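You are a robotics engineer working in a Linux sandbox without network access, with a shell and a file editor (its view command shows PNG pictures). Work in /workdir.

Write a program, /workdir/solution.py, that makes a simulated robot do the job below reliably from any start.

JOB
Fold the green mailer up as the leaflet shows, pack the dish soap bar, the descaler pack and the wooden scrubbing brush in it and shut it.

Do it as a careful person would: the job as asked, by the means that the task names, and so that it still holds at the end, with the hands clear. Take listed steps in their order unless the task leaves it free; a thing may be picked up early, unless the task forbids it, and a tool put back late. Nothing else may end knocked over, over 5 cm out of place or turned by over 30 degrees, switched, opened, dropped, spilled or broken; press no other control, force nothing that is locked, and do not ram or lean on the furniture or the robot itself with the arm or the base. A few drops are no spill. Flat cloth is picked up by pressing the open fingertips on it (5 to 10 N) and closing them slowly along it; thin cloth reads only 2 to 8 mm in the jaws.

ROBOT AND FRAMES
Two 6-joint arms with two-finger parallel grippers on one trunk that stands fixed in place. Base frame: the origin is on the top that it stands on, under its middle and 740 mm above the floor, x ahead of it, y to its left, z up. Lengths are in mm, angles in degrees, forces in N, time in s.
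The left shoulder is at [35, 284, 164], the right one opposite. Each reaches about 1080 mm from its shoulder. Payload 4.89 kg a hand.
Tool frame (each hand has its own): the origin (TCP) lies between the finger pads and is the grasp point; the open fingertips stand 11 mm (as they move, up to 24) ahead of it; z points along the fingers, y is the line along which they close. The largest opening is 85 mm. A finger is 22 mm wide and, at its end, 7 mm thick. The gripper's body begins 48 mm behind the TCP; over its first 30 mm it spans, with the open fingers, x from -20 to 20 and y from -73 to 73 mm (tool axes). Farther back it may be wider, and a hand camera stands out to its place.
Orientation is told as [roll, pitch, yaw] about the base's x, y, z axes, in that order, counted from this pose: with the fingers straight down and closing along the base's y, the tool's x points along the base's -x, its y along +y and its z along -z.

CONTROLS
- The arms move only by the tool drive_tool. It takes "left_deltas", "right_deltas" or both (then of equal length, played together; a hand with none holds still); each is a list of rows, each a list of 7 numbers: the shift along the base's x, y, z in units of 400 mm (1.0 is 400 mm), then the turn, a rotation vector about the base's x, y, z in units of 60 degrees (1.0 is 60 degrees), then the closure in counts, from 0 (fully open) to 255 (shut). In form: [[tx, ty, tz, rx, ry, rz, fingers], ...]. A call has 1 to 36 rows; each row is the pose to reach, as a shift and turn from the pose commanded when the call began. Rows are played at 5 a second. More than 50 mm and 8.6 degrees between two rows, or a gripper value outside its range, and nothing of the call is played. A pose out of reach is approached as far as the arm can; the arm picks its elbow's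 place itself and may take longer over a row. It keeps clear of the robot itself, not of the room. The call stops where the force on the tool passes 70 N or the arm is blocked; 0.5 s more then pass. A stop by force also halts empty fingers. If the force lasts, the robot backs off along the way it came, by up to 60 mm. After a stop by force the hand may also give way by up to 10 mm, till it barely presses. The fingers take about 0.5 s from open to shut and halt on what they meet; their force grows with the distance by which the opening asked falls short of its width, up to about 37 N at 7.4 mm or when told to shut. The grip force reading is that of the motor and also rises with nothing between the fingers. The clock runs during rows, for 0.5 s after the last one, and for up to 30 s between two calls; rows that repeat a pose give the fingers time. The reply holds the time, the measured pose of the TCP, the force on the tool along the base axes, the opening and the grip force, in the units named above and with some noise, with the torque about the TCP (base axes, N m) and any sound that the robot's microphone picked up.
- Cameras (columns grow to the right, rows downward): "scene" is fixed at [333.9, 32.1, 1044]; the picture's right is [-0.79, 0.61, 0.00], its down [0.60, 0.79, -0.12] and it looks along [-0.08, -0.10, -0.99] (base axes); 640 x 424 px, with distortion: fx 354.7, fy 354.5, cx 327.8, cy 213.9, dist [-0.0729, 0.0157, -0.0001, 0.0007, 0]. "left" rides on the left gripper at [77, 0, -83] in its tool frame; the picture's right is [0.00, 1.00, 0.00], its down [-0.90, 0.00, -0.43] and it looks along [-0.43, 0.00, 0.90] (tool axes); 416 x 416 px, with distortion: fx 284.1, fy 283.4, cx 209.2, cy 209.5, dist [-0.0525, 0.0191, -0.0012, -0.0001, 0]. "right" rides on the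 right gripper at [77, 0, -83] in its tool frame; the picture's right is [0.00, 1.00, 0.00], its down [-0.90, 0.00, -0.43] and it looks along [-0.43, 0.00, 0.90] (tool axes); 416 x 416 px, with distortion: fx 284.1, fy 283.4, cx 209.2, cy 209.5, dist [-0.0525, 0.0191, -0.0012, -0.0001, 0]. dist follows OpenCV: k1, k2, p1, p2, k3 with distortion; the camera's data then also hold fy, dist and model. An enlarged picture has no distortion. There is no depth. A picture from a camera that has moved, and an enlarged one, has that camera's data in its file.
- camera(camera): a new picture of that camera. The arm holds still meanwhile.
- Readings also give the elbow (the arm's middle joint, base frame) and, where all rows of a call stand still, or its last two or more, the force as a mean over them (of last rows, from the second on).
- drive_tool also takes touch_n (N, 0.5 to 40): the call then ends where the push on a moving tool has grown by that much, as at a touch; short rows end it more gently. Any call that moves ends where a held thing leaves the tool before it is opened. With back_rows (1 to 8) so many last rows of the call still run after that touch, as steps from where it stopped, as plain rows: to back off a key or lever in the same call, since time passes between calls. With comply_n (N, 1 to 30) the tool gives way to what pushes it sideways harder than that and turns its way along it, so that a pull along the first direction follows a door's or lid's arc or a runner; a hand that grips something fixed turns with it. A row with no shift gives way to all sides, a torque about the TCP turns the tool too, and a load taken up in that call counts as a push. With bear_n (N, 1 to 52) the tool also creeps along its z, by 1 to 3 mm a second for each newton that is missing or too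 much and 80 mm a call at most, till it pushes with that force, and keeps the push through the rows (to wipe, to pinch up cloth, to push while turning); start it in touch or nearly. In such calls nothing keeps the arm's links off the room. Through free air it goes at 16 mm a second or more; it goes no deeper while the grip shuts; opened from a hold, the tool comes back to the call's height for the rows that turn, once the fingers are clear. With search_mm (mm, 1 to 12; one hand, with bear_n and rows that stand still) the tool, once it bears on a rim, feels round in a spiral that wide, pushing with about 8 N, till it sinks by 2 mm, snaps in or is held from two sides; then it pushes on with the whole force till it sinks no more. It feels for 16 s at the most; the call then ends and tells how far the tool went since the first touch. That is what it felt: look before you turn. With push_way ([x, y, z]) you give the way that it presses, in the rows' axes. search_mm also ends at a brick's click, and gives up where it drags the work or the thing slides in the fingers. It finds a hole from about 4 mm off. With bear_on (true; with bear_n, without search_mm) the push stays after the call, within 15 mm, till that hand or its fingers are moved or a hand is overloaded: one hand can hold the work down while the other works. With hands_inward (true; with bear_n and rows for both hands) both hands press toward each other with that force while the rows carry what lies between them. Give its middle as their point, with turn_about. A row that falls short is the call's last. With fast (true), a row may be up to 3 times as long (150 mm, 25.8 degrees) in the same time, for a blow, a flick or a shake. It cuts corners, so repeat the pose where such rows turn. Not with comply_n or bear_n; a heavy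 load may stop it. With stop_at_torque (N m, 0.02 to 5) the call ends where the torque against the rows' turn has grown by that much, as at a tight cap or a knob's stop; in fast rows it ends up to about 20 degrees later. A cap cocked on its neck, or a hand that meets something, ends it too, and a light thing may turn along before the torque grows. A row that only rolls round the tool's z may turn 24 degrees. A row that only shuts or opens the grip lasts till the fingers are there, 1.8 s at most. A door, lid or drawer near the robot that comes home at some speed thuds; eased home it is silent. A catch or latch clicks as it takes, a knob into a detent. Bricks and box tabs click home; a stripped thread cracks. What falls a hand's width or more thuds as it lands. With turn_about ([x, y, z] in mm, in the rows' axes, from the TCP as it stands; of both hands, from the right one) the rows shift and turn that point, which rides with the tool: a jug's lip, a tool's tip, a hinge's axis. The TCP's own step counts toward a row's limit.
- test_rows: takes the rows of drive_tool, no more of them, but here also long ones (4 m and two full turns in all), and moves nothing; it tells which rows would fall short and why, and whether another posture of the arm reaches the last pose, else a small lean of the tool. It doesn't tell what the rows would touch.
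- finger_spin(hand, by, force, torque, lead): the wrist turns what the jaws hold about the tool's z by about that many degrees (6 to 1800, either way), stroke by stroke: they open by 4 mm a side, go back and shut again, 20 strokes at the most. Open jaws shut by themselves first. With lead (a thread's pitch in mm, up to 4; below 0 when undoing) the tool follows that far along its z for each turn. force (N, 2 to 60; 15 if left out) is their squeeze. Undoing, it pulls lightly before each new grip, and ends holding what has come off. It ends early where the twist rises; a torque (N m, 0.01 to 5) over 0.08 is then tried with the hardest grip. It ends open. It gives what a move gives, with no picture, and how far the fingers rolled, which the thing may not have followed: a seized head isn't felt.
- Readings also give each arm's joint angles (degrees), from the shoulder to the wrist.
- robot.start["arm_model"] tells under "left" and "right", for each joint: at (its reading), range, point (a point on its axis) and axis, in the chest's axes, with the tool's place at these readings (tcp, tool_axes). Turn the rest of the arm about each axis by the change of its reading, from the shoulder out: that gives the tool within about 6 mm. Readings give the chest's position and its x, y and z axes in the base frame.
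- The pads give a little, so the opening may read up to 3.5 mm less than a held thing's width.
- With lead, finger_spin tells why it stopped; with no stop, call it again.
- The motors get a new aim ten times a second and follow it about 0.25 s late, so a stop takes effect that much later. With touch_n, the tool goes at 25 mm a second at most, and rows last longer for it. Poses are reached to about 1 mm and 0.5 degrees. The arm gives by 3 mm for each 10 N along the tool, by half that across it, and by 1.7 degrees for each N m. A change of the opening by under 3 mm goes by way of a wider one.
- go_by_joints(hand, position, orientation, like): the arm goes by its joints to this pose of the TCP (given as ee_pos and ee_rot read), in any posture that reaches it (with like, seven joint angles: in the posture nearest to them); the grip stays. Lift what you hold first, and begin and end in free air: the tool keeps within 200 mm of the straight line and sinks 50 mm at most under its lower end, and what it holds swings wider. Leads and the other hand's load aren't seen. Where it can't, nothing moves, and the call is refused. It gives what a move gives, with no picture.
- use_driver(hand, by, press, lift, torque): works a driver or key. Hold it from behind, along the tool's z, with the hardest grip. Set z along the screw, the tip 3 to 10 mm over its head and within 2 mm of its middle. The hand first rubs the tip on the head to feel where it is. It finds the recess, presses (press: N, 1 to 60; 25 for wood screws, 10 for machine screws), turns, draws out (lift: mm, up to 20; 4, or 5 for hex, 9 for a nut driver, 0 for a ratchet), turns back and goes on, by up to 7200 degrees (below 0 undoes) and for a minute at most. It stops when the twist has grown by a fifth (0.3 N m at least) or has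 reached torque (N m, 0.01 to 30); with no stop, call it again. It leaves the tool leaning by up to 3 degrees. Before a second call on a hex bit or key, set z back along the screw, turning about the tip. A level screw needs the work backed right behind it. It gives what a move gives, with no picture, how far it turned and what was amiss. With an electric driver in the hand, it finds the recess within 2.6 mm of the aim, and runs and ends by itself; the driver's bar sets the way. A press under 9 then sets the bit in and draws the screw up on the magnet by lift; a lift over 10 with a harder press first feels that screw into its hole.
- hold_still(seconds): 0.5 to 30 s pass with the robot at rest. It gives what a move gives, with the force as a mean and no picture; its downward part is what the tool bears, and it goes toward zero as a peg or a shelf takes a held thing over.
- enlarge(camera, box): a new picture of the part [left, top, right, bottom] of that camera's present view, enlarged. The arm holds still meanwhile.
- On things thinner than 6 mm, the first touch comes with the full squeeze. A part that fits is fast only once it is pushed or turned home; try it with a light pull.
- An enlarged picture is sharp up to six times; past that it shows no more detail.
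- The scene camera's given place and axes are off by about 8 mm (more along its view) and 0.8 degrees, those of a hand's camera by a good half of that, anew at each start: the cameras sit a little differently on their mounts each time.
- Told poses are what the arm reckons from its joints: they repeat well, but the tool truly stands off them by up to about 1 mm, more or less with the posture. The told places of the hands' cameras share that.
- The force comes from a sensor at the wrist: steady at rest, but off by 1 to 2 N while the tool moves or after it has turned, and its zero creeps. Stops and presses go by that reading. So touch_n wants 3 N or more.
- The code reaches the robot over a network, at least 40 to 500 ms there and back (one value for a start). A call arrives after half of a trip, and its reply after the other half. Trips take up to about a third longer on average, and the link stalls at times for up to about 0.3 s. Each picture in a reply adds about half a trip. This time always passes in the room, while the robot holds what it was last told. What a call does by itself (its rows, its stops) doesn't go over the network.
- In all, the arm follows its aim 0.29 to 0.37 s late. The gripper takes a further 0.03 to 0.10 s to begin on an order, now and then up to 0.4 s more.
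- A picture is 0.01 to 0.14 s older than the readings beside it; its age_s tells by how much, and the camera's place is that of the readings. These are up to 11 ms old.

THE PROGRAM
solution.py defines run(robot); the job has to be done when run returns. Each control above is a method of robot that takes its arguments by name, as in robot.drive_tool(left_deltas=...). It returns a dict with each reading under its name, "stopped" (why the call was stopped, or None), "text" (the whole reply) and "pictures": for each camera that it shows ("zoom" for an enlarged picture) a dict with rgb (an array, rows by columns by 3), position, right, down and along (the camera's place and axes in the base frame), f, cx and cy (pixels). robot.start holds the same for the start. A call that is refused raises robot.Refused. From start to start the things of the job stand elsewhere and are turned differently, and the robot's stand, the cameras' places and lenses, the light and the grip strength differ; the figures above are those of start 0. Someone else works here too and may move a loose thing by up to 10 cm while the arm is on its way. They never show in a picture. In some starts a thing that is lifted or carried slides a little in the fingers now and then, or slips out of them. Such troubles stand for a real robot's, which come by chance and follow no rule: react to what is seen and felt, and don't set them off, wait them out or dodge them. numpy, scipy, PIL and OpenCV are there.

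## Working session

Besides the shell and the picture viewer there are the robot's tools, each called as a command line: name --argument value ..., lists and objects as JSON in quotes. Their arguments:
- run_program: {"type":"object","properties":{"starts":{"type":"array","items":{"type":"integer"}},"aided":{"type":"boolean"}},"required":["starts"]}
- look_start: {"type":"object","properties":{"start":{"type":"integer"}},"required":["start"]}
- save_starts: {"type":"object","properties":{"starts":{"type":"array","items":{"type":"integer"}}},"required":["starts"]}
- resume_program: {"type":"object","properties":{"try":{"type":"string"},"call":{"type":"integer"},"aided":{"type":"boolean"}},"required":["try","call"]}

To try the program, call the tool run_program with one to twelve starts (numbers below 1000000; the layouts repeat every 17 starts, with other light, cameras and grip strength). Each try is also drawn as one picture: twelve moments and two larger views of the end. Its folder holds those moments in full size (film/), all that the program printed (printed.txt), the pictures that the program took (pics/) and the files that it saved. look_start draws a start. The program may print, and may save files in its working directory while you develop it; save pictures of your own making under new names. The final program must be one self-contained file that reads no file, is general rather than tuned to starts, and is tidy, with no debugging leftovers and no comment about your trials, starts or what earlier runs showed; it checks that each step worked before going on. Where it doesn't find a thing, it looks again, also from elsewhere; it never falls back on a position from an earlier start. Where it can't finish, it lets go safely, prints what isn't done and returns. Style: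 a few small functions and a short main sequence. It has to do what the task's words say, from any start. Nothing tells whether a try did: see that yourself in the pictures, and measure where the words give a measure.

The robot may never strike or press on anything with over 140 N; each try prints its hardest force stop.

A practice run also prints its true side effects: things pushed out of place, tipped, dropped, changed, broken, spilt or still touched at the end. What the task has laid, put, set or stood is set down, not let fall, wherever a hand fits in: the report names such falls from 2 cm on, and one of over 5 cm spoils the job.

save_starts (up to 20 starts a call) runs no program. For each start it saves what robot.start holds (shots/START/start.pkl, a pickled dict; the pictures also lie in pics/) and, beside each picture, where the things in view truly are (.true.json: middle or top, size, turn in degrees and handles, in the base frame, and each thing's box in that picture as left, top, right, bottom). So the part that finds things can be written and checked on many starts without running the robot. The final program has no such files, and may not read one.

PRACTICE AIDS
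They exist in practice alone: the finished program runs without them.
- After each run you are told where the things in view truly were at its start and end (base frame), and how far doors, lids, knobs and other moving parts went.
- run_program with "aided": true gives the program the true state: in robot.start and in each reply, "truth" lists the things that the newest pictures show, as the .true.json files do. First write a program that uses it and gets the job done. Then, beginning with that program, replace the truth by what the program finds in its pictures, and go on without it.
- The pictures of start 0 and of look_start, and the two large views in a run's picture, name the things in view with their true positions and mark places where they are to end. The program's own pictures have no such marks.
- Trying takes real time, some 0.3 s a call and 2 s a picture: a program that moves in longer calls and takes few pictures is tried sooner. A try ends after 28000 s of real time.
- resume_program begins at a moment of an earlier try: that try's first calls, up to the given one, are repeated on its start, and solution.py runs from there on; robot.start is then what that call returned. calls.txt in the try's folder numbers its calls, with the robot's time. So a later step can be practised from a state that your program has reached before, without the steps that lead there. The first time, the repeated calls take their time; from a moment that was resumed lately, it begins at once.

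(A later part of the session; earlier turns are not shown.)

```bash
cd /workdir/dev; cat sight.py; sed -n 1,260p steps.py
```

```text
# The mailer in its own frame: u along the front wall, v from the floor's middle toward the lid.
CARD, HALF_V, WALL, LID, TUCK = 3.0, 58.75, 62.7, 114.5, 57.0
HALF_BLANK = [(12, -121.5), (95, -121.5), (125, -118), (149.5, -104), (149.5, -62), (168, -56), (229, -53), (229, 53), (168, 56),
              (149.5, 62), (149.5, 104), (125, 118), (110, 135), (125, 151), (141, 173), (141, 210), (87.5, 229), (82.5, 236),
              (82.5, 273), (77, 287), (62, 293), (0, 293)]
GREEN = (-1, 1, 0)
FINGERS_ROW = 0.63


def lay_out(corners, z, side=1):
    """Points and outward normals along an anticlockwise line of corners, mirrored for side -1."""
    edges = []
    for a, b in zip(np.array(corners[:-1], float), corners[1:]):
        length = np.linalg.norm(b - a)
        for point in np.linspace(a, b, int(length / 6) + 2)[1:-1]:
            edges.append([[*point, z], [(b - a)[1] / length, (a - b)[0] / length, 0]])
    return np.array(edges) * [side, 1, 1]


class View:
    """A picture, reduced to how much each pixel has of one tint (weights of log red, green and blue)."""

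    def __init__(self, picture, tint, mount=None):
        self.picture, self.mount = picture, np.zeros(6) if mount is None else mount
        self.logs = np.log(cv2.GaussianBlur(np.float32(picture["rgb"]), (0, 0), 0.7) + 6)
        if mount is not None:
            self.logs = self.logs[:int(FINGERS_ROW * len(self.logs))]
        self.image = self.logs @ np.float32(tint)

    def wood(self):
        """The tint of the wooden table."""
        brown = (np.diff(self.logs) < -0.1).all(axis=2)
        return np.median(self.image[brown] if brown.any() else self.image)

    def pixels(self, points, mount):
        """Where base points show, given the error of the camera's mount (three shifts and three turns)."""
        pic = self.picture
        seen = ((points - pic["position"]) @ np.transpose([pic["right"], pic["down"], pic["along"]]) - mount[:3]) @ turn(mount[3:], 1)
        x, y = np.moveaxis(np.clip(seen[..., :2] / np.maximum(seen[..., 2:], 1), -1.3, 1.3), -1, 0)
        k1, k2, p1, p2, k3 = pic.get("dist", np.zeros(5))
        r = x * x + y * y
        scale = 1 + k1 * r + k2 * r ** 2 + k3 * r ** 3 + 2 * (p1 * y + p2 * x)
        return np.stack([pic.get("fy", pic["f"]) * (y * scale + p1 * r) + pic["cy"], pic["f"] * (x * scale + p2 * r) + pic["cx"]])

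    def at(self, points):
        """The tint at base points; NaN where they are out of sight."""
        return map_coordinates(self.image, self.pixels(points, self.mount), order=1, cval=np.nan)

    def search(self, sides, headings, flip, cell, limits=(0, 0.15), allowed=None):
        """The frame in which the weakest of these outlines has most tint inside and least outside, and that contrast."""
        grid = np.insert(np.moveaxis(np.mgrid[-300:650:cell, -600:600:cell], 0, -1), 2, sides[0][0, 0, 2], axis=2)
        plan = np.float32(np.clip(np.nan_to_num(self.at(grid), nan=-9), *limits))
        half, best = int(max(abs(side).max() for side in sides) * 1.42 / cell) + 4, (-np.inf, None)
        free = np.uint8(allowed(grid)) if allowed else None
        for heading in headings:
            axes, scores = Frame((0, 0), heading, flip).axes, []
            for side in sides:
                kernel = np.zeros((2 * half + 1,) * 2, np.float32)
                for out in (-2, -1, 1, 2):
                    cells = np.rint((side[:, 0] / cell + out * side[:, 1]) @ axes.T).astype(int) + half
                    np.add.at(kernel, (cells[:, 0], cells[:, 1]), -np.sign(out) / 2 / len(side))
                scores.append(cv2.filter2D(plan, -1, kernel, borderType=cv2.BORDER_REPLICATE))
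            _, score, _, (column, row) = cv2.minMaxLoc(np.min(scores, axis=0), free)
            if score > best[0]:
                best = score, Frame(grid[row, column], heading, flip)
        return best

    def edges(self, frame, outline, span):
        """Which points of the outline show an edge nearby, its pixels, and the mm outward that a pixel stands for."""
        lines = frame.to_base(outline[:, :1] + np.linspace(-span, span, 21)[:, None] * outline[:, 1:])
        tint = self.at(lines)
        inside, outside = tint[:, :3].mean(1, keepdims=True), tint[:, -3:].mean(1, keepdims=True)
        contrast = np.nan_to_num(inside - outside + 0 * tint.sum(1, keepdims=True))
        clear = contrast[:, 0] > max(0.03, 0.4 * np.percentile(contrast, 80))
        share = np.clip((tint - outside)[clear] / contrast[clear] * 2 - 0.5, 0, 1).mean(1)
        first, last = (self.pixels(lines[clear, i], self.mount) for i in (0, -1))
        return outline[clear, 0], first + share * (last - first), 2 * span * (last - first) / ((last - first) ** 2).sum(0)


def fit(views, outline, frame, calibrate=False):
    """Refine a frame on the edges in the views; `calibrate` also corrects their camera's mount, in place."""
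    def moved(x):
        return Frame(frame.origin[:2] + x[:2], frame.v_heading + x[2], frame.flip)

    def misfit(x):
        errors = [((view.pixels(moved(x).to_base(points), mount + calibrate * x[3:]) - pixels) * outward).sum(0)
                  for view, (points, pixels, outward) in zip(views, found)]
        return np.concatenate([*errors, x[:3] / 50, (calibrate * mount + x[3:]) / [2, 2, 2, 0.2, 0.2, 0.2]])

    mount = views[0].mount
    for span in (14, 8, 5) if calibrate else (8, 5):
        found = [view.edges(frame, outline, span) for view in views]
        x = least_squares(misfit, np.zeros(9), loss="soft_l1").x
        frame = moved(x)
        mount += calibrate * x[3:]
    return frame


# Where the mailer stands for each stage, as (x, y, heading of v), when it starts on the robot's right.
WALLS_AT, FAR_EARS_AT, SIDES_AT, NEAR_WING_AT, LID_AT = (255, -185, 170), (255, -170, 197), (255, -160, 213), (255, -140, 230), (230, -95, 178)
TURNING_AT = (175, -250, 90), (218, -285, 135)
OPEN_BOX = [(u, v, z) for u in (-75, -25, 25, 75) for v, z in ((-35, 40), (0, 40), (35, 40), (35, 95), (35, 145), (60, 180), (65, 215))]
FRONT_WALL, TUCK_FLAP = (-HALF_V, -90, WALL), (HALF_V + WALL + LID, 90, TUCK)

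# A good stands out from the table where its tint passes the wood's by these levels; u is its place in the mailer.
Good = namedtuple("Good", "name length width thickness tint levels u")
GOODS = (Good("dish soap bar", 76, 46, 18, (0, 1, -1), (0.05, 0.33), 53),
         Good("descaler pack", 84, 42, 17, (0, -1, 1), (0.15, 0.45), -55),
         Good("wooden scrubbing brush", 88, 36, 19, (1, -1.25, 0.25), (0.01, 0.11), -2))


def raised(pose, height):
    return np.r_[pose[:2], max(pose[2], height), pose[3:]]


def lifted(pose, by):
    return pose + np.r_[0, 0, by, 0, 0, 0, 0]


def with_gap(pose, gap):
    return np.r_[pose[:6], gap]


def aloft(poses, height):
    """These hands' poses drawn back and up together till the lower one has this height."""
    rise = max(0, height - min(pose[2] for pose in poses.values()))
    ups = {hand: np.clip(height + 60 - pose[2], 0, rise) for hand, pose in poses.items()}
    return {hand: pose + np.r_[pose[3:5] * min(ups[hand], 70) / 70, ups[hand], 0, 0, 0, 0] for hand, pose in poses.items()}


def spot(good, view, zone, limits, contrast):
    """The frame of a good in a zone of a view, flat or on its side, with v along its length; or None."""
    for width in (good.width, good.thickness):
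        corners = np.array([(1, -1), (1, 1), (-1, 1), (-1, -1), (1, -1)]) * [width / 2, good.length / 2]
        sides = [lay_out(corners[i:i + 2], 24 + (good.width - width) / 2) for i in range(4)]
        score, found = view.search(sides, range(0, 180, 6), 1, 3, limits, zone)
        if score > contrast:
            return fit([view], np.vstack(sides), found) if width == good.width else found
    return None


def retried(step):
    """Make a step of the job let go, look anew and begin again when it fails."""
    def persist(job, *details):
        for _ in range(3):
            try:
                return step(job, *details)
            except Failed as trouble:
                print(f"Trying again: {trouble}.")
                job.let_go()
                (job.look if job.brought else job.find_blank)()
        return step(job, *details)

    return persist


class Flap:
    """The front wall or the tuck flap while its crease lies on the table, worked by one hand at `u`."""

    def __init__(self, frame, part, hand, u, camera=180):
        self.frame, self.part, self.hand, self.u, self.camera, self.length = frame, part, hand, u, camera, part[2]
        self.hinge, self.out = np.array([u, part[0], CARD / 2]), np.append(way(part[1]), 0)

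    def point(self, angle, radius, under=0.0):
        cos, sin = way(angle)
        return self.hinge + self.out * (radius * cos + under * sin) + Z * (radius * sin - under * cos)

    def push(self, angle, bite, drop=0, gap=50, lean=5):
        """The outer finger's toe is `drop` mm below the point of the flap that is `bite` mm in from its edge."""
        cos, sin = way(lean)
        tip = self.point(angle, self.length - bite, CARD / 2) - drop * Z - gap / 2 * (self.out * cos - Z * sin)
        return self.frame.pose(self.hand, tip, lean * self.out[:2], self.camera, gap)

    def pinch(self, frame):
        return frame.pose(self.hand, self.point(90, self.length - 18), (0, 0), self.camera)


class Job:
    """The near hand is the one on the mailer's side of the robot; u counts toward the far hand."""

    def __init__(self, robot):
        self.arms, self.frame = Arms(robot), Frame((0, 0), 0, 1)
        self.mounts = {hand: np.zeros(6) for hand in HANDS}
        self.creased, self.walls, self.packed = set(), set(), []
        self.height, self.brought, self.things = 110, False, MAST
        self.far, self.near = HANDS

    def station(self, x, y, heading):
        return Frame((x, y * self.frame.flip), heading * self.frame.flip, self.frame.flip)

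    def rest(self, hand):
        return np.array([430, SIDE[hand] * (200 if hand == self.far else 320), 260, 0, 0, 180, 50.0])

    def fly(self, goals, above=0, height=None):
        """Draw the hands up and back, take them over, and down to `above` mm over these poses."""
        arms = self.arms
        starts, ends = ({**arms.pose, **aloft({hand: poses[hand] for hand in goals}, height or self.height)} for poses in (arms.pose, goals))
        stops = detour(starts, ends, self.things)
        paths = {hand: [pose for a, b in zip(stops, stops[1:]) for pose in (a[hand], (a[hand] + b[hand]) / 2)]
                 + [ends[hand], lifted(goal, above)] for hand, goal in goals.items()}
        arms.move(paths)

    def alone(self, hand, pose):
        """One hand at a pose and the other out of its way."""
        return {**{other: self.rest(other) for other in HANDS}, hand: pose}

    def release(self, hand, gap=40):
        self.arms.move({hand: [with_gap(self.arms.pose[hand], gap)] * 2})

    def pinches_card(self, hand):
        return 1 < self.arms.gap(hand) < 6

    # Seeing

    def view(self, hand, target, tint, height=330, roll=180, shift=0):
        """Look down at the target with a hand's camera, from the nearest place that the arm reaches with ease."""
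        def viewpoint(eye):
            heading = arm_swing(hand, np.r_[eye, height, 0, 0, 0, 85]) + roll
            lean = np.degrees(np.arctan((eye - target[:2]) / (height + 110))) - 12 * way(heading)
            return np.r_[eye - 1.7 * lean - 75 * way(heading), height, lean, heading, 85]

        eyes = np.linspace(target[:2] + [0, shift * SIDE[hand]], (330, 80 * SIDE[hand]), 16)
        self.fly(max((self.alone(hand, viewpoint(eye)) for eye in eyes), key=lambda poses: min(40, clearance(poses, self.things))))
        return View(self.arms.picture(hand), tint, self.mounts[hand])

    def find_blank(self):
        outline = np.vstack([lay_out(HALF_BLANK, CARD, side) for side in (1, -1)])
        for hand in (None, *HANDS):
            view = self.view(hand, np.array([180, 190 * SIDE[hand]]), GREEN, 400) if hand else View(self.arms.picture("scene"), GREEN)
            score, found = view.search([outline], range(0, 360, 4), 1, 8)
            if score > 0.05:
                break
        check(score > 0.05, "the flat mailer is nowhere to be seen")
        middle = found.to_base((0, 50, 0))
        flip = 1 if middle[1] < 0 else -1
        self.far, self.near = HANDS[::flip]
        views = [self.view(self.far, middle, GREEN, 350, roll, shift) for roll, shift in ((90, 0), (180, 250), (270, 0))]
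        score, found = max((view.search([outline], range(0, 360, 2), flip, 6) for view in views[::2]), key=lambda best: best[0])
        check(score > 0.06, "the flat mailer is not where it seemed to be")
        self.frame = fit(views, outline, found, calibrate=True)

    def outline(self):
        """The edges of the half-folded mailer that show from above."""
        parts = []
        for side in (1, -1):
            if side in self.walls:
                parts += [lay_out([(12, -58), (93, -58)], 64, side), lay_out([(99.5, -58), (99.5, 45)], 64, side)]
            elif side not in self.creased:
                parts.append(lay_out([(170, -56), (229, -53), (229, 53), (170, 56)], CARD + 8 * len(self.walls), side))
        return np.vstack(parts)

    def look(self):
        """Find the mailer anew; gives the view."""
        for height in (330, 420, 330):
            view = self.view(self.far, self.frame.to_base((0, -15, 0)), GREEN, height, 180 + 90 * self.frame.flip)
            score, found = view.search([self.outline()], self.frame.v_heading + np.arange(-30, 31, 2), self.frame.flip, 4)
            if score > 0.06:
                shift, self.frame = np.linalg.norm(found.origin - self.frame.origin), fit([view], self.outline(), found)
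                if score > 0.09 and shift < 30:
                    return view
        raise Failed("the mailer was lost from sight")

    def gone(self, points):
        """Look whether the card has left these places."""
        view = self.look()
        return not (view.at(self.frame.to_base(points)) > 0.1).any()

    # Front and back wall

    def pressing(self, hand, spot, toward, lean=25, camera=0):
        """The pose in which the fingertips rest on the card at `spot`, the wrist leaning `toward` degrees."""
        cos, sin = way(lean)
        return self.frame.pose(hand, [*(spot - 11 * cos * way(toward)), CARD + 11 * sin], lean * way(toward), toward + camera)

    def hold_down(self, holder, hold, others=None, height=None):
        """One hand presses the mailer to the table; the other may go to its place meanwhile."""
        goals = {holder: hold, **(others or {})}
        self.fly(goals, 10, height)
        before = self.arms.force(holder)[2]
        self.arms.move({hand: [lifted(pose, -15 * (hand == holder))] for hand, pose in goals.items()}, step=7)
        check(self.arms.force(holder)[2] - before > 20, "the mailer could not be held down")

    def stand_up(self, flap, holder, hold):
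        """Raise a flap, at first by the friction of a finger pad on its edge, and pinch it upright."""
        arms, hand = self.arms, flap.hand
        if flap.part in self.creased:
            self.hold_down(holder, hold, {hand: flap.push(34, -8, 15)})
        else:
            self.hold_down(holder, hold, {hand: flap.push(0, -6, 2)})
            free = arms.force(hand)
            for _ in range(3):
                arms.move({hand: [flap.push(0, 8, 2)]}, step=4)
                missing = 18 - (arms.force(hand) - free) @ self.frame.axes @ flap.out
                if abs(missing) < 3:
                    break
                flap.length -= np.clip(missing / 4, -3, 3)
            check(missing < 10, "the flap's edge was not felt")
            arms.move({hand: [flap.push(a, min(8, 10 - a / 14)) for a in (2, 5, 9, 14, 20, 27, 34, 42, 50, 58, 58)]})
            arms.move({hand: [flap.push(55, -6), flap.push(30, -6), flap.push(5, -6)]}, step=15)
            arms.move({hand: [flap.push(15, 4, 15), flap.push(20, 5, 15), flap.push(27, 4, 15)]}, step=6)
        scoop = [flap.push(a, max(0, 6 - a / 12), 15, 50 - (a - 25) * 0.43, 5 - (a - 25) / 13) for a in range(34, 91, 8)]
        arms.move({hand: scoop + [flap.push(90, 18, 0, gap, 0) for gap in (22, 12, 6)] + [flap.pinch(self.frame)] * 2})
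        self.creased.discard(flap.part)
        check(self.pinches_card(hand), "the flap did not come up")
        self.creased.add(flap.part)

    def shove(self):
        """Turn the blank by its edge, so that its near ear comes out from under the arm's foot."""
        start, end = self.side_pose(1, 198, -70, -0.5), self.side_pose(1, 240, 15, -0.5)
        self.fly(self.alone(self.far, start), 10)
        self.arms.move({self.far: [start, end]}, step=8)
        self.find_blank()

    @retried
    def bring(self):
        """Slide the blank to where both hands reach it, by whichever of its two ends points ahead."""
        if np.linalg.norm((self.frame.to_base((-150, -85, 0)) - SHOULDER[self.near])[:2]) < 90:
            self.shove()
        lid_ahead = self.frame.axes[0, 1] > 0
        part, v = (TUCK_FLAP, 160) if lid_ahead else (FRONT_WALL, 22)
        frames = [self.frame]
        for place in (*TURNING_AT, WALLS_AT) if lid_ahead else (WALLS_AT,):
            frames += frames[-1].toward(self.station(*place))[1:]
        plans = []
        for (hand, holder), u, camera in product(((self.near, self.far), (self.far, self.near)), (30, -30, 65, -65), (180, 0)):
            flap = Flap(self.frame, part, hand, u, camera)
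            path = [flap.pinch(frame) for frame in frames]
            room = min(clearance(self.alone(hand, pose)) for pose in path + [raised(path[-1], 130)])
            for toward, back in product(range(0, 181, 20), (0, 180)) if room > -10 else ():
                hold = self.pressing(holder, (u, v), -np.sign(part[1]) * toward, 40, back)
                first, last = ({holder: hold, hand: pose} for pose in (flap.push(0, -8), flap.push(90, 18, 0, 22, 0)))
                rooms = [room, *map(clearance, (aloft(first, self.height), first, last, {**last, **aloft({holder: hold}, self.height)}))]
                plans.append((min(rooms) + min(rooms[1], 40) / 10 + 5 * (hand == self.near), flap, holder, hold, path))
        check(plans, "the blank lies out of the hands' reach")
        room, flap, holder, hold, path = max(plans, key=lambda plan: plan[0])
        self.stand_up(flap, holder, hold)
        self.fly({holder: self.rest(holder)})
        self.arms.move({flap.hand: path + path[-1:]}, step=15)
        self.arms.move({flap.hand: [Flap(frames[-1], part, flap.hand, flap.u, flap.camera).push(a, 0, 12, 50, 0) for a in (65, 50, 35)]})
        self.frame = frames[-1]
        self.look()
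        check(np.linalg.norm(self.frame.origin - frames[-1].origin) < 40, "the blank did not come along")
        self.brought = True

    @retried
    def front_wall(self):
        arms, hand = self.arms, self.near
        flap, aside = (Flap(self.frame, FRONT_WALL, hand, u) for u in (30, -35))
        self.stand_up(flap, self.far, self.pressing(self.far, (35, 22), 45, 34))
        over = [aside.push(a, 13, 0, 22, 0) for a in range(70, 151, 10)]
        arms.move({hand: [flap.push(90, 18, 0, 22, 0), aside.push(90, 18, 0, 22, 0)] + over[2:]}, step=20)
        arms.wait(8)
        arms.move({hand: over[::-1]})

    @retried
    def grip_tuck(self):
```

```bash
cd /workdir/dev; sed -n 260,561p steps.py; cat spy.py
```

```text
    def grip_tuck(self):
        self.stand_up(Flap(self.frame, TUCK_FLAP, self.near, 20), self.far, self.pressing(self.far, (20, 160), -50, 38))
        self.hold_down(self.far, self.pressing(self.far, (150, 0), 0, 32))

    def back_wall(self):
        """Lift the lid by its tuck flap and bend the back wall well past upright, since card springs back."""
        def carry(angle):
            lean, length = -0.7 * max(0, angle - 100), WALL + LID + 1 + 1.5 * max(0, 1 - angle / 70)
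            v, z = [HALF_V, CARD / 2] + length * way(angle) + (TUCK - 18) * way(90 - lean)
            return self.frame.pose(hand, (20, v, z), (0, lean), 180)

        arms, hand = self.arms, self.near
        self.grip_tuck()
        self.height = 250
        arms.move({hand: [carry(angle) for angle in (*range(4, 145, 4), 147, 150)]})
        arms.wait(8)
        arms.move({hand: [carry(angle) for angle in range(145, 84, -5)]})
        check(self.pinches_card(hand), "the lid slipped from the fingers")
        self.release(hand, 70)

    def slide(self, place):
        """Slide the mailer by its front wall, which also sets that wall upright again."""
        frames = self.frame.toward(self.station(*place))
        plans = [(hand, [Flap(frame, FRONT_WALL, hand, u, camera).pinch(frame) for frame in frames])
                 for hand, u, camera in product((self.near, self.far), (30, -30), (180, 0))]
        hand, path = max(plans, key=lambda plan: min(30, *(clearance({plan[0]: pose}) for pose in plan[1])))
        self.fly(self.alone(hand, with_gap(path[0], 50)))
        self.arms.move({hand: path[:1] * 3})
        check(self.pinches_card(hand), "the front wall does not stand")
        self.arms.move({hand: path + path[-1:] + [with_gap(path[-1], 30)] * 2}, step=15)
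        self.frame = frames[-1]
        self.look()

    # Ears and side walls

    def hands(self, side):
        """The hand on this side of the mailer and the other one."""
        return (self.far, self.near)[::side]

    def side_pose(self, side, u, v, z, lean=(0, 0), heading=-90, gap=0):
        """A pose of the hand on this side, given as for the side where u is positive."""
        return self.frame.pose(self.hands(side)[0], (side * u, v, z), (side * lean[0], lean[1]), 90 + side * (heading - 90), gap)

    @retried
    def ears(self, side):
        arms, (hand, holder) = self.arms, self.hands(side)
        self.slide(FAR_EARS_AT if side > 0 else SIDES_AT)
        back = [self.side_pose(side, u, v, z, lean * way(toward), max(toward, -53)) for u, v, z, lean, toward in (
            (154, 92, 17, 26, 0), (145, 80, 17, 27, 0), (142, 45, 17, 27, -10), (128, 28, 17, 24, -40), (103, 20, 17, 20, -65),
            (80, 20, 16, 20, -65), (64, 27, 13, 20, -65), (61, 36, 11, 20, -65))]
        front = [self.side_pose(side, u, v, z, lean * way(toward)) for u, v, z, lean, toward in (
            (135, -90, 13, 6, -90), (135, -50, 12, 18, -70), (122, -28, 11, 18, -40), (92, -20, 23, 15, -10),
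            (66, -25, 17, 10, 0), (57, -34, 13, 8, 10))]
        self.hold_down(holder, self.pressing(holder, (-50 * side - 5, -3), 90 + 90 * side, 15, 15 * side - 10), {hand: back[0]})
        arms.move({hand: back[1:]}, step=12)
        arms.move({hand: back[:3:-1] + [self.side_pose(side, 125, 15, 17, 20 * way(-65), -53)]}, step=15)
        self.fly({hand: front[0]}, 10)
        arms.move({hand: front}, step=12)
        arms.move({hand: [self.side_pose(side, u, v, z, (8, -8)) for u, v, z in ((57, -20, 13), (60, 5, 20), (70, 10, 75))]}, step=12)
        check(self.gone([(135 * side, v, 55) for v in range(-85, -60, 3)]), "an ear still sticks out")

    def jaws(self, side, u, z, gap, lean=0):
        """The pose astride a side flap with the outer finger's toe at (u, z), leaning outward."""
        cos, sin = way(lean)
        return self.side_pose(side, u - gap / 2 * cos, 0, z + gap / 2 * sin, (lean, -7), gap=gap)

    def hold_side(self, side, others):
        """Pinch this side's wall down by the floor or, while there is no wall, its back ear."""
        arms, hand = self.arms, self.hands(side)[0]
        if side in self.walls:
            self.fly({hand: self.jaws(side, 113, 8, 36), **others})
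            arms.move({hand: [self.jaws(side, 95, 8, 0)] * 3 + [self.jaws(side, 95, -6, 0)]}, step=7)
        else:
            self.fly({hand: self.side_pose(side, 97, 36, 11, (0, -8), gap=36), **others})
            arms.move({hand: [self.side_pose(side, 95, 36, 11, (0, -8))] * 4 + [self.side_pose(side, 95, 34, 6, (0, -22))]}, step=2)
            arms.move({hand: [self.side_pose(side, 95, 34, -4, (0, -22))]}, step=4)
        check(1 < arms.gap(hand) < 13, "the mailer's side could not be gripped")

    def raise_side(self, side):
        """Tip the mailer so that the side flap lifts, stand the flap up and bend its upper half inward."""
        arms, (hand, holder) = self.arms, self.hands(side)
        level = arms.pose[holder]
        arms.move({holder: [level + np.r_[0, 0, 3, -20 * side * self.frame.axes[:2, 0], 0, 0]]}, step=0.5)
        arms.move({hand: [self.jaws(side, 225, 88, 60, 20), self.jaws(side, 196, 88, 60, 20)]}, step=8)
        arms.move({hand: [self.jaws(side, 155, 92, 60, 10)], holder: [level]}, step=4)
        arms.move({hand: [self.jaws(side, 100, 95, 50)]}, step=8)
        for a in range(20, 101, 20):
            arms.move({hand: [self.jaws(side, 98 - 32 * way(a)[1], 66 + 30 * way(a)[0], 50)]}, step=5)
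        arms.move({hand: [self.jaws(side, *at) for at in ((80, 100, 50), (125, 135, 55), (226, 135, 58), (226, 78, 58))]}, step=20)
        arms.move({hand: [self.jaws(side, 109, 76, 58)] * 2}, step=10)

    def roll_in(self, side):
        """Roll the side flap over the ears, stroke it down while its tabs near their slots, and press them home."""
        arms, hand, clicks = self.arms, self.hands(side)[0], self.arms.clicks
        for at in ((106, 58, 54), (105, 45, 50, -3), (106, 33, 46, -7), (108, 25, 40, -10), (110, 21, 35, -12),
                   (103, 19, 17, -6), (101, 48, 14, 4), (97.5, 48, 6, 4)):
            arms.move({hand: [self.jaws(side, *at)] * 2}, step=10)
        for at in ((97.5, 38, 6, 3.5), (98, 24, 6, 0.5), (97, 12, 3, 0)):
            arms.move({hand: [self.jaws(side, *at)]}, step=0.8)
        if arms.gap(hand) > 1.7 * CARD:
            self.creased.add(side)
        top = self.side_pose(side, 93, 0, 66, (0, -7))
        arms.move({hand: [self.jaws(side, 112, z, 36) for z in (19, 19, 85)] + [lifted(top, 19), lifted(top, 6)]}, step=15)
        arms.move({hand: [lifted(top, -14)] * 3}, step=2)
        arms.move({hand: [lifted(top, 25)]}, step=10)
        check(arms.clicks > clicks, "the side wall's tabs did not click home")

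    @retried
    def side_wall(self, side):
        arms, (hand, holder) = self.arms, self.hands(side)
        if side in self.walls:
            return
        if not self.walls:
            self.slide(SIDES_AT)
        self.hold_side(-side, {hand: self.jaws(side, 225, 135, 60, 20)})
        if side in self.creased:
            arms.move({hand: [self.jaws(side, *at) for at in ((165, 135, 85), (155, 45, 85), (125, 55, 85), (104, 58, 80))]}, step=10)
        else:
            self.raise_side(side)
        self.roll_in(side)
        self.walls.add(side)
        arms.move({holder: [with_gap(lifted(arms.pose[holder], 14), 30)] * 3}, step=7)
        self.look()

    # Wings

    def on_front(self, side, z=53, gap=0):
        """The pose in which the hand on this side pinches the front wall."""
        return self.side_pose(side, 35, -HALF_V - 1, z, (30, 0), 0, gap)

    def hold_front(self, side, place):
        """Slide the box to a place by its front wall and hold it down there."""
        hand, path = self.hands(side)[0], []
        self.fly(self.alone(hand, self.on_front(side, gap=40)), 0, 110)
        self.arms.move({hand: [self.on_front(side)] * 3})
        check(self.pinches_card(hand), "the front wall could not be gripped")
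        for self.frame in self.frame.toward(self.station(*place)):
            path.append(self.on_front(side))
        self.arms.move({hand: path + [path[-1], self.on_front(side, 44)]}, step=15)

    @retried
    def wing(self, side):
        arms, (hand, holder) = self.arms, self.hands(side)
        self.hold_front(-side, LID_AT if side > 0 else NEAR_WING_AT)
        path = [self.side_pose(side, u, v, 106, lean * way(toward)) for u, v, lean, toward in (
            (180, 10, 8, 0), (175, 80, 8, 40), (136, 88, 14, 60), (136, 66, 16, 60), (133, 52, 18, 50), (124, 37, 22, 30),
            (108, 26, 28, 10), (90, 20, 30, -10), (72, 20, 30, -30), (56, 28, 27, -55), (47, 42, 28, -80), (47, 54, 30, -90),
            (50, 30, 25, -90), (60, -10, 25, -90), (150, -30, 10, -90))]
        self.fly({hand: path[0]}, 0, 110)
        arms.move({hand: path[1:3]})
        arms.move({hand: path[3:8]}, step=10)
        arms.move({hand: path[8:-1]}, step=10)
        arms.move({hand: path[-1:]})
        arms.move({holder: [self.on_front(-side), self.on_front(-side, gap=30)]})
        check(self.gone([(125 * side, v, 135) for v in range(55, 90, 3)]), "a wing of the lid still sticks out")

    # Goods

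    def outside(self, places):
        return (abs(self.frame.from_base(places)[..., :2]) > (85, 48)).any(axis=-1)

    def find(self, good):
        """Look for a good on the table, from afar and then from close by; gives its frame or None."""
        def seen(target, height, roll):
            view = self.view(self.far, target.origin, good.tint, height, roll)
            return spot(good, view, self.outside, view.wood() + np.array(good.levels), 0.4 * np.ptp(good.levels))

        for x, y, roll in ((230, 220, 180), (220, 20, 180), (140, 300, 90), (330, 300, 270), (100, -200, 180)):
            found = seen(self.station(x, y, 0), 330, roll)
            found = found and seen(found, 160, roll)
            if found:
                return found
        return None

    def is_packed(self, good):
        """Look whether a good lies in the mailer, beside those packed before; its place there is noted."""
        def vacant(places):
            apart = [np.linalg.norm((self.frame.from_base(places) - taken)[..., :2], axis=-1) > 25 for taken in self.packed]
            return np.all([~self.outside(places), *apart], axis=0)

        view = self.look()
        found = spot(good, View(view.picture, good.tint, view.mount), vacant, (-1, 1), 0.1)
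        self.packed += [self.frame.from_base(found.origin)] if found else []
        return bool(found)

    def lower(self, hand, depth):
        """Go down till something is felt and ease off; gives the pose."""
        self.arms.move({hand: [lifted(self.arms.pose[hand], -depth)]}, step=4, touch_n=4)
        return lifted(self.arms.pose[hand], 2)

    def holds(self, hand, good):
        return abs(self.arms.gap(hand) - good.width) < 3

    def pick(self, good, found):
        """Grip a good crosswise, as squarely as the arm has room for; gives the good as it is held and the hand's lean."""
        hand, plans = self.far, []
        for heading, lean, tilt, twist in product((90, -90), (10, 18, 26), (0, 10, -10), (0, 10, -10)):
            pose = found.pose(hand, (0, 0, 40), (tilt, lean * np.sign(heading)), heading + twist, good.width + 24)
            room = min(14, clearance({hand: lifted(pose, -30)}, self.things))
            plans.append((room - 0.3 * (lean + abs(twist)) - 0.8 * abs(tilt), lean, tilt, pose))
        _, lean, tilt, pose = max(plans, key=lambda plan: plan[0])
        self.fly({hand: pose}, 0, 70)
        pose = lifted(self.lower(hand, 40), 6 - 0.18 * lean - 0.35 * abs(tilt))
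        self.arms.move({hand: [lifted(pose, 4 + 0.2 * abs(tilt))]})
        for held in (good, good._replace(width=good.thickness)):
            self.arms.move({hand: [with_gap(pose, held.width)] + [with_gap(pose, held.width - 14)] * 2})
            if self.holds(hand, held):
                return held, lean
        raise Failed(f"the {good.name} was not gripped")

    def put(self, good, lean):
        """Set a good down near the middle, where the hand has room, and push it to its place."""
        def at(u, z, gap=good.width - 14, v=4):
            return self.frame.pose(hand, (u, v, z), (0, -lean), -90, gap)

        arms, hand, first = self.arms, self.far, np.clip(good.u, -20, 20)
        taken, carry = arms.pose[hand], [at(175, 60, v=-45), at(170, 85, v=-45), at(first, 85, v=-45), at(first, 85)]
        self.fly({hand: carry[0]}, 0, 60)
        arms.move({hand: carry[1:]}, step=30)
        check(self.holds(hand, good), f"the {good.name} slipped out")
        z = self.lower(hand, 82)[2]
        if z >= 48:
            arms.move({hand: carry[::-1]}, step=30)
            self.fly({hand: taken}, 25, 60)
        check(self.holds(hand, good) and z < 48, f"the {good.name} did not go into the mailer")
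        arms.move({hand: [at(first, z)] * 2 + [at(first, z, good.width + 4)] * 3 + [at(first, z + 24, good.width + 4)]}, step=10)
        if first != good.u and z < 24:
            back = np.sign(good.u) * (good.width / 2 + 10.5)
            start = at(first - 1.09 * back, 35, 0, 6)
            arms.move({hand: [start, start, lifted(start, -25), at(good.u - back, 10, 0, 6), at(0, 14, 0)]}, step=7)
        arms.move({hand: [at(0, 45, arms.pose[hand][6]), at(0, 100, arms.pose[hand][6], -10)]})

    @retried
    def pack(self, good):
        self.things = np.vstack([MAST, np.insert(self.frame.to_base(OPEN_BOX), 3, 28, axis=1)])
        found = self.find(good)
        if found:
            self.put(*self.pick(good, found))
        check(self.is_packed(good), f"the {good.name} is not seen in the mailer")

    # Lid

    @retried
    def crease_tuck(self):
        def pinch(lid, pitch, gap=0, radius=TUCK - 20):
            v, z = [HALF_V + 4, WALL + 1] + LID * way(90 + lid) + radius * way(90 + pitch)
            return self.side_pose(1, 25, v, z, (0, -pitch), 0, gap)

        arms, hand, self.things = self.arms, self.far, MAST
        self.hold_front(-1, LID_AT)
        arms.move({self.near: [self.on_front(-1), self.on_front(-1, gap=30)]})
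        self.hold_down(self.near, self.side_pose(-1, 103, -5, 65, (22, -8), 0), height=100)
        self.fly({hand: pinch(-5, -5, 70)})
        arms.move({hand: [pinch(-5, -5)] * 4})
        check(self.pinches_card(hand), "the tuck flap could not be gripped")
        arms.move({hand: [pinch(-min(15, 5 + a / 2), a) for a in range(0, 76, 5)]})
        arms.wait(3)
        arms.move({hand: [pinch(-a / 5, a) for a in (65, 55, 45, 40)] + [pinch(-8, 40, 40)] * 3 + [pinch(-8, 40, 40, TUCK + 15)]})

    def on_lid(self, slope, toe, gap, lean):
        """The pose whose front toe is at `toe` (v, z) from the tuck flap's crease, while the lid rises at `slope`."""
        crease = [HALF_V + np.interp(slope, (75, 88), (-1, 4)), WALL + 1] + LID * way(180 - slope)
        return self.side_pose(1, 25, *crease + toe + gap / 2 * way(lean), (0, -lean), 0, gap)

    def swing_lid(self):
        """Lead the lid down with one toe on it and the other on the tuck flap, which is bent in to pass the front wall."""
        def astride(slope, fold, radius, gap=None):
            lean = np.interp(slope, (30, 70), (22, 0))
            toe = radius * way(180 - slope + fold) + CARD / 2 * way(90 - slope + fold)
            return self.on_lid(slope, toe, gap or (2 + radius * way(fold)[1]) / way(slope + lean)[1], lean)

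        def lead(*at):
            arms.move({hand: [astride(*at)]}, step=6)
            return arms.force(hand)[2]

        arms, hand = self.arms, self.far
        arms.move({hand: [raised(arms.pose[hand], 250), raised(astride(97, 25, 44, 70), 245)]})
        for at in ((97, 25, 42, 70), (95, 42, 39, 70), (88, 55, 38, 70), (83, 70, 38, 70), (80, 85, 38, 70), (78, 100, 38, 60),
                   (76, 106, 38), (70, 108, 38), (60, 110, 38), (50, 113, 37)):
            lead(*at)
        for fold in (117, 124, 131):
            free = lead(40, fold - 2, 35)
            if all(lead(*at) - free < 4 for at in ((30, fold, 33), (26.5, fold, 31), (23, fold - 2, 28))):
                return lead(19, 108, 22)
        raise Failed("the tuck flap does not pass the front wall")

    def shut(self):
        arms, hand = self.arms, self.far
        *path, ease = (self.on_lid(slope, [0, 2] - 25 * way(180 - slope) - 60 * way(lean), 60, lean)
                       for slope, lean in ((14, 12), (8, 0), (3, -8), (-2, -8), (6, -8)))
        self.swing_lid()
        for pose in path:
            arms.move({hand: [pose]}, step=5)
        arms.wait(8)
        pressed = arms.force(hand)[2]
        arms.move({hand: [ease]}, step=4)
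        arms.wait(1)
        eased = arms.force(hand)[2]
        arms.move({hand: [lifted(ease, 80)], self.near: [lifted(arms.pose[self.near], 40)]}, step=10)
        arms.wait(1)
        check(pressed - arms.force(hand)[2] < 20 and eased - arms.force(hand)[2] < 1.2, "the lid does not stay shut")
        check(self.gone([(u, v, 60) for u in (-40, 0, 40) for v in (-80, 80)]), "the tuck flap did not go in")

# ---------------------------------------------------------------- dev only
np.set_printoptions(suppress=True, precision=1, linewidth=200)
_log = open('log.txt', 'w')
def log(*a):
    _log.write(' '.join(map(str, a)) + '\n'); _log.flush()
_print = print
def print(*a):
    _print(*a)
    if 'Trying' in a[0]: log('  FAIL', *a)
class Spy:
    def __init__(s, robot):
        s._r = robot; s.start = robot.start; s.Refused = robot.Refused; s.n = 0; s.T = {}; s.arms = None; s.F = None; s.tag = ''; s.last = {}
        s.note(robot.start)
    def note(s, r):
        o = []
        for t in sorted(r.get('truth') or [], key=lambda t: t['name']):
            n = t['name']; s.T[n.replace('green mailer ', '')] = t
            if n in ('green mailer', 'dish soap bar', 'descaler pack', 'wooden scrubbing brush', 'bread board', 'mailer leaflet'):
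                v = np.r_[t['centre'], t['yaw'], t.get('tilt', 0)]
                if abs(v - s.last.get(n, 0)).max() > 1.2:
                    s.last[n] = v; c = t['centre'] if n[0] in 'gbm' or not s.F or abs(s.F.from_base(t['centre'])[:2]).max() > 100 else s.F.from_base(t['centre'])
                    o.append(f"{n.split()[-1]}{[int(round(x)) for x in c]},{t['yaw']:.0f},{v[4]:.0f}".replace(' ', ''))
            elif 'now' in t and abs(t['now'] - s.last.get(n, 0)) > 2: s.last[n] = t['now']; o.append(''.join(w[0] for w in n.split()[2:]).upper() + f"{t['now']:.0f}")
        return ' '.join(o)
    def state(s, *states):
        if type(s._r).__name__ == 'Mock': s._r.states, s._r.J = states, s.J
    def frame(s, flip):
        t = s.T['green mailer']; s.F = Frame(t['centre'], t['yaw'] + 90, flip); return s.F
    def __getattr__(s, name):
        def call(**kw):
            import sys
            r = getattr(s._r, name)(**kw); s.n += 1; st = s.note(r); o = []
            f = sys._getframe(1); names = []
            while f and f.f_code.co_name != 'run':
                if f.f_code.co_name not in ('move', 'wait', 'picture', 'fly_alone', 'logged', 'persist', 'dev'): names.append(f.f_code.co_name)
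                f = f.f_back
            M = s.F.axes if s.F else np.eye(3)
            if 'left_ee_pos' in r and s.arms:
                for h in HANDS:
                    e = ''
                    if h + '_deltas' in kw:
                        e = f"e{M.T @ (np.array(r[h + '_ee_pos']) - s.arms.aim[h][0] - 400 * np.array(kw[h + '_deltas'][-1][:3]))} g{r[h + '_finger_gap']} "
                    o.append(f"{h[0].upper()} {e}F{M.T @ r[h + '_contact_force']}")
            ex = [l for l in r['text'].split('\n') if not l.startswith(('left_', 'right_', 'time', 'chest', 'stops so far', 'left joints allow', 'right joints allow'))] if name in ('drive_tool', 'hold_still') else ''
            log(' '.join(f"#{s.n} t{r.get('time', 0):.0f} {'<'.join(names[:2])} {s.tag} {kw.get('camera', '')} {' '.join(o)} | {st} {ex or ''}".split()))
            return r
        return call
def variant(robot):
    return int(np.argmin(abs(np.array([427.8,462.7,448.3,453.4,444.1,453.9])-robot.start['pictures']['scene']['f'])))

S0=dict(FW=86,BW=80,L=4,TF=3); S1=dict(S0,RBE=88,RFE=88); S2=dict(S1,LBE=88,LFE=88); S3=dict(S2,BW=86,LOW=90,LWT=90,LIW=90); S4=dict(S3,ROW=90,RWT=90,RIW=90); S5=dict(S4,LLW=97); S6=dict(S5,RLW=97)
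STATES=[[],[],[],[],[S0],[S1],[S2],[S3],[S4],[S5],[S6],[S6],[S6],[S6],[]]
def dev(robot, first=0, last=99, at=None, tries=True, fix=None):
    global View, fit, check, spot
    mock = type(robot).__name__ == 'Mock'
    robot = Spy(robot); J = robot.J = Job(robot); A = robot.arms = J.arms
    T = robot.T.get('green mailer')
    if first:
        flip = 1 if T['centre'][1] < 0 else -1; J.far, J.near = HANDS[::flip]; J.frame = Frame(T['centre'], T['yaw'] + 90, flip); robot.F = J.frame
        J.brought = first > 1; J.height = 250 if first > 3 else 110; J.walls = set([-1, 1][:max(0, first - 6)])
        if first > 1: J.creased = {FRONT_WALL if flip > 0 else TUCK_FLAP}
        if at and mock: J.frame = J.station(*at)
        if fix is not None: J.mounts[J.far][:] = fix
    if mock:
        class View:
            picture = mount = None
            def __init__(s, *a): pass
            def search(s, sides, H, flip, *a): return 1, Frame(T['centre'], T['yaw'] + 90, flip) if len(H) > 80 else J.frame
            def wood(s): return 0
            def at(s, p): return np.zeros(1)
        fit = lambda v, o, f, **k: f
        check = lambda *a: None
        import util
        spot = lambda g, *a: Frame(robot.T[g.name]['centre'], robot.T[g.name]['yaw'], 1)
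        def lower(h, d): A.move({h: [np.r_[A.pose[h][:2], 9, A.pose[h][3:]]]}); return A.pose[h]
        J.lower = lower
    else:
        fit0, search0 = fit, View.search
        def search(s, *a, **k):
            r = search0(s, *a, **k); robot.score = r[0]; return r
        View.search = search
        def fit(views, outline, frame, **k):
            f = fit0(views, outline, frame, **k); w = outline[:, 0, 0].max()
            name = next((g.name for g in GOODS if abs(g.width / 2 - w) < .1), 'green mailer'); t = robot.T.get(name)
            if name[0] == 'g': robot.F = f
            e = f"err {f.from_base(t['centre'])[:2]} {wrap(f.v_heading - t['yaw'], 90):.1f}" if t else ''
            log(f"  SEE {name.split()[-1]} {robot.score:.3f} {f.origin[:2]} {f.v_heading:.1f} {e} {np.round(views[0].mount, 2).tolist() if k else ''}".replace('.', ','))
            return f
    for i, (name, step, *d) in list(enumerate(plan(J)))[first:last + 1]:
        robot.state(*STATES[i]); log(f'== {i} {name} @{robot.n}')
        def logged(*d):
            try: step(*d)
            except Failed as e: log('  FAIL', e); raise
        try: logged(*d)
        except Failed as e: print('not done:', name, e); return
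    J.let_go(); A.picture('scene'); T = robot.T
    if not T: return log('== end')
    pass; F = Frame(T['green mailer']['centre'], T['green mailer']['yaw'] + 90, J.frame.flip)
    log('== end', *(np.int32(F.from_base(T[g.name]['centre'])) for g in GOODS), *(T.get(n, {}).get('now') for n in ('lid', 'tuck flap', 'left lid wing', 'right lid wing')))
```

```bash
cd /workdir/dev; cat t11.py; cat ds.py; cat b.sh f1.py; ps aux | grep -E "python" | head; nproc; ls -la /tmp/bash_jobs.1000/fe70c936caad; cat /tmp/bash_jobs.1000/fe70c936caad/stderr | tail
```

```text
import sys; sys.path.insert(0,'/tmp')
import ds,util,re,numpy as np, lib, cv2, pickle, os
cv2.setNumThreads(1)
np.set_printoptions(precision=3,suppress=True,linewidth=200)
G={g.name:g for g in lib.GOODS}; D={}; sc=[]
s0=lib.View.search
def search(s,*a): r=s0(s,*a); sc.append(round(r[0],3)); return r
lib.View.search=search
num=lambda s:[float(x.replace(',','.')) for x in re.findall(r'-?\d+,\d*',s)]
def out(J,g,p): V=lib.View(p,g.tint,np.zeros(6)); sc.clear(); return lib.spot(g,V,J.outside,V.wood()+np.array(g.levels),.4*np.ptp(g.levels))
for k,(r,g,n,f,w,s) in enumerate(ds.finds()):
    if r[:3]<'030' or (r=='033_start10' and n>9): continue
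    L=open(f'/workdir/runs/{r}/log.txt').read().split('pack the '+g)[0].split('\n'); M=num([l for l in L if 'SEE mailer' in l][-1])
    J=lib.Job.__new__(lib.Job); J.frame=lib.Frame(M[1:3],M[3],1 if M[2]<0 else -1); J.packed=[np.array([x.u,3,0]) for x in lib.GOODS[:lib.GOODS.index(G[g])]]
    m=num(s); ok='SEE' in s and 'mailer' not in s and not(len(m)>5 and abs(m[4])+abs(m[5])>15); p=util.loadpic(f)
    if 'look' in w: sc.clear(); J.look=lambda:lib.View(p,(1,0,0),np.zeros(6)); F=J.is_packed(G[g]) and lib.Frame(J.packed[-1],0,1)
    else: F=out(J,G[g],p)
    if ok and F and np.hypot(*(F.origin[:2]-m[1:3]))<14 and len(sc)==1: D.setdefault((g,'out'),[]).append(sc[-1])
    elif 'look' in w and F and len(sc)==1 and abs(F.origin[0]-G[g].u)<15: D.setdefault((g,'box'),[]).append(sc[-1])
    else: print(r[2:3],r[9:],g.split()[-1],n,w[-4:],'OK'*ok,sc,F and np.int32(F.origin[:2]))
    if g[0]=='w':
        for o in lib.GOODS[:2]: out(J,o,p); D.setdefault((o.name,'absent'),[]).append(max(sc))
for k in sorted(D): print(k,len(D[k]),np.percentile(D[k],[0,50,100]))
import glob,os,re,json,util,numpy as np
def finds():
    """(run, good, n, picture file, truth) of each picture taken in find"""
    for d in sorted(glob.glob('/workdir/runs/0[2-9]*_start*')):
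        if d.split('/')[-1]<'029' or not os.path.exists(d+'/log.txt'): continue
        L=open(d+'/log.txt').read().split('\n'); f=sorted((x for x in glob.glob(d+'/pics/*.png') if not os.path.basename(x).startswith('000')),key=lambda s:int(os.path.basename(s).split('_')[0]))
        k=0; g=None
        for i,l in enumerate(L):
            if l.startswith('=='): g=l.split('pack the ')[1].split(' @')[0] if 'pack the' in l else None; n=0
            if re.match(r'#\d+ t\d+ \S* ?(left|right|scene) \|',l):
                if g and k<len(f): yield d.split('/')[-1],g,n,f[k],l.split()[2],L[i+1]; n+=1
                k+=1
#!/bin/bash
cd /workdir/dev; e=$1; shift; cat core.py sight.py steps.py main.py spy.py $e.py > ../solution.py; python mock.py "$@"
def run(robot): dev(robot)
agent    10398  0.0  0.0   4320  2640 ?        S    06:10   0:00 grep -E python
2
total 16
drwx------ 2 agent agent 4096 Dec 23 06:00 .
drwx------ 4 agent agent 4096 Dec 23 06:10 ..
-rw-r--r-- 1 agent agent    6 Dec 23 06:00 pid
-rw-r--r-- 1 agent agent    0 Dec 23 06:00 stderr
-rw-r--r-- 1 agent agent    0 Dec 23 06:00 stdout
-rw-r--r-- 1 agent agent  313 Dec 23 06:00 waiter
```

```bash
cd /workdir; cat sum.py; cat lg.sh; cat dev/f5.py
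```

```text
import sys,glob,re
for d in sorted(glob.glob(f'/workdir/runs/*{sys.argv[1]}*'),key=lambda d:int(d.split('start')[1])):
    o=[]; st=''; seen=set(); t=0
    for l in open(d+'/log.txt'):
        w=l.split()
        if w[0]=='==':
            st=w[1]
            if st=='end': o.append('END '+' '.join(w[2:]))
        elif w[0]=='FAIL': o.append(f'{st}{n} FAIL '+' '.join(w[1:]))
        elif w[0]=='SEE':
            x=[float(a.replace(',','.')) for a in re.findall(r'-?\d+,\d*',l)]
            if 'err' in l and (max(map(abs,x[4:6]))>3 or abs(x[6])>2.5): o.append(f'{st}{n} see {w[1]} {x[4:7]}')
        else:
            n=w[0]
            for k in ('board','leaflet'):
                m=re.search(k+r'\[\S+',l)
                if m: o+=[f'{st}{n} {m[0]}'] if k in seen else []; seen.add(k)
            m=re.search(r"\[['\"].*",l)
            if m:
                e=re.sub(r"heard: click(, click)*|stopped in row \d+ \(\w+ hand\): the force on the tool changed.*tool got|; the commanded pose is now the measured one|[\[\]'\"]|stopped in |\(the readings.*?\)",'',m[0]).strip(', ')
                if e and not ('held thing' in e and st in('6','7','14') and len(e)<60): o.append(f'{st}{n} {e[:150]}')
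    print(d.split('/')[-1],' ; '.join(o))
#!/bin/bash
# lg.sh run_start 'sed ranges' [width]
sed -n "${2:-1,\$}p" /workdir/runs/*$1/log.txt | sed -E 's/\[ /[/g; s/\.[0-9]? /  /g; s/\.[0-9]?\]/]/g; s/ +/ /g; s/-0([] ])/0\1/g; s/ e\[0 0 0\]//g; s/; the commanded pose is now the measured one//; s/\(the readings are from after the stop\)//; s/ t[0-9]+ / /' | cut -c1-${3:-200}
def run(robot):
    import_t = [t for t in robot.start['truth'] if t['name'] == 'green mailer'][0]['centre'][:2]
    L = LAY.get(tuple(import_t)); n = {}
    def once(k):
        n[k] = n.get(k, 0) + 1; return n[k] == 1
    if L == 66:
        j = Job.jaws; r = Job.roll_in
        def bad(s, side, u, z, gap, lean=0):
            return j(s, side, 103, 19, 14) if u in (95.5, 99) else j(s, side, u, z, gap, lean)
        def roll_in(s, side):
            if once(side): Job.jaws = bad
            try: r(s, side)
            finally: Job.jaws = j
        Job.roll_in = roll_in
    if L == 10:
        m = Arms.move
        def move(s, paths, step=40, **k):
            if step == 30:
                (h, p), = paths.items(); g = p[0][6]
                if g == 32 and once(g): return m(s, {h: [p[0], with_gap(p[0], 60), with_gap(p[0], 60), with_gap(p[0], 60)] + p}, step)
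                if g == 28 and once(g): return m(s, {h: p + [with_gap(p[2], 55)] * 4 + p[2:] * 2}, step)
            return m(s, paths, step, **k)
        Arms.move = move
    if L == 11:
        f = Job.find
        def find(s, good):
            F = f(s, good)
            if once(good.name): F = Frame(F.to_base({46: (30, 10, 0), 42: (0, 80, 0), 36: (0, -22, 0)}[good.width]), F.v_heading, 1)
            return F
        Job.find = find
    if L == 133:
        fb = Job.find_blank
        def find_blank(s):
            fb(s)
            if once(0): s.frame = Frame(s.frame.to_base((45, 35, 0)), s.frame.v_heading, s.frame.flip)
        Job.find_blank = find_blank
    if L == 14:
        sl = Job.swing_lid
        def swing_lid(s):
            s.frame = Frame(s.frame.to_base((0, -7, 0)), s.frame.v_heading, s.frame.flip); sl(s)
        Job.swing_lid = swing_lid
    dev(robot)
LAY = {(260.0, -187.0): 0, (309.0, -147.0): 1, (18.0, 212.0): 2, (292.0, -204.0): 3, (96.0, -198.0): 4, (240.0, -248.0): 5, (179.0, -128.0): 6, (278.0, -245.0): 7, (274.0, -239.0): 8, (177.0, -123.0): 9, (276.0, -243.0): 10, (180.0, -98.0): 11, (218.0, -169.0): 12, (231.0, -191.0): 13, (279.0, -209.0): 14, (146.0, 243.0): 15, (273.0, -128.0): 16}
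```

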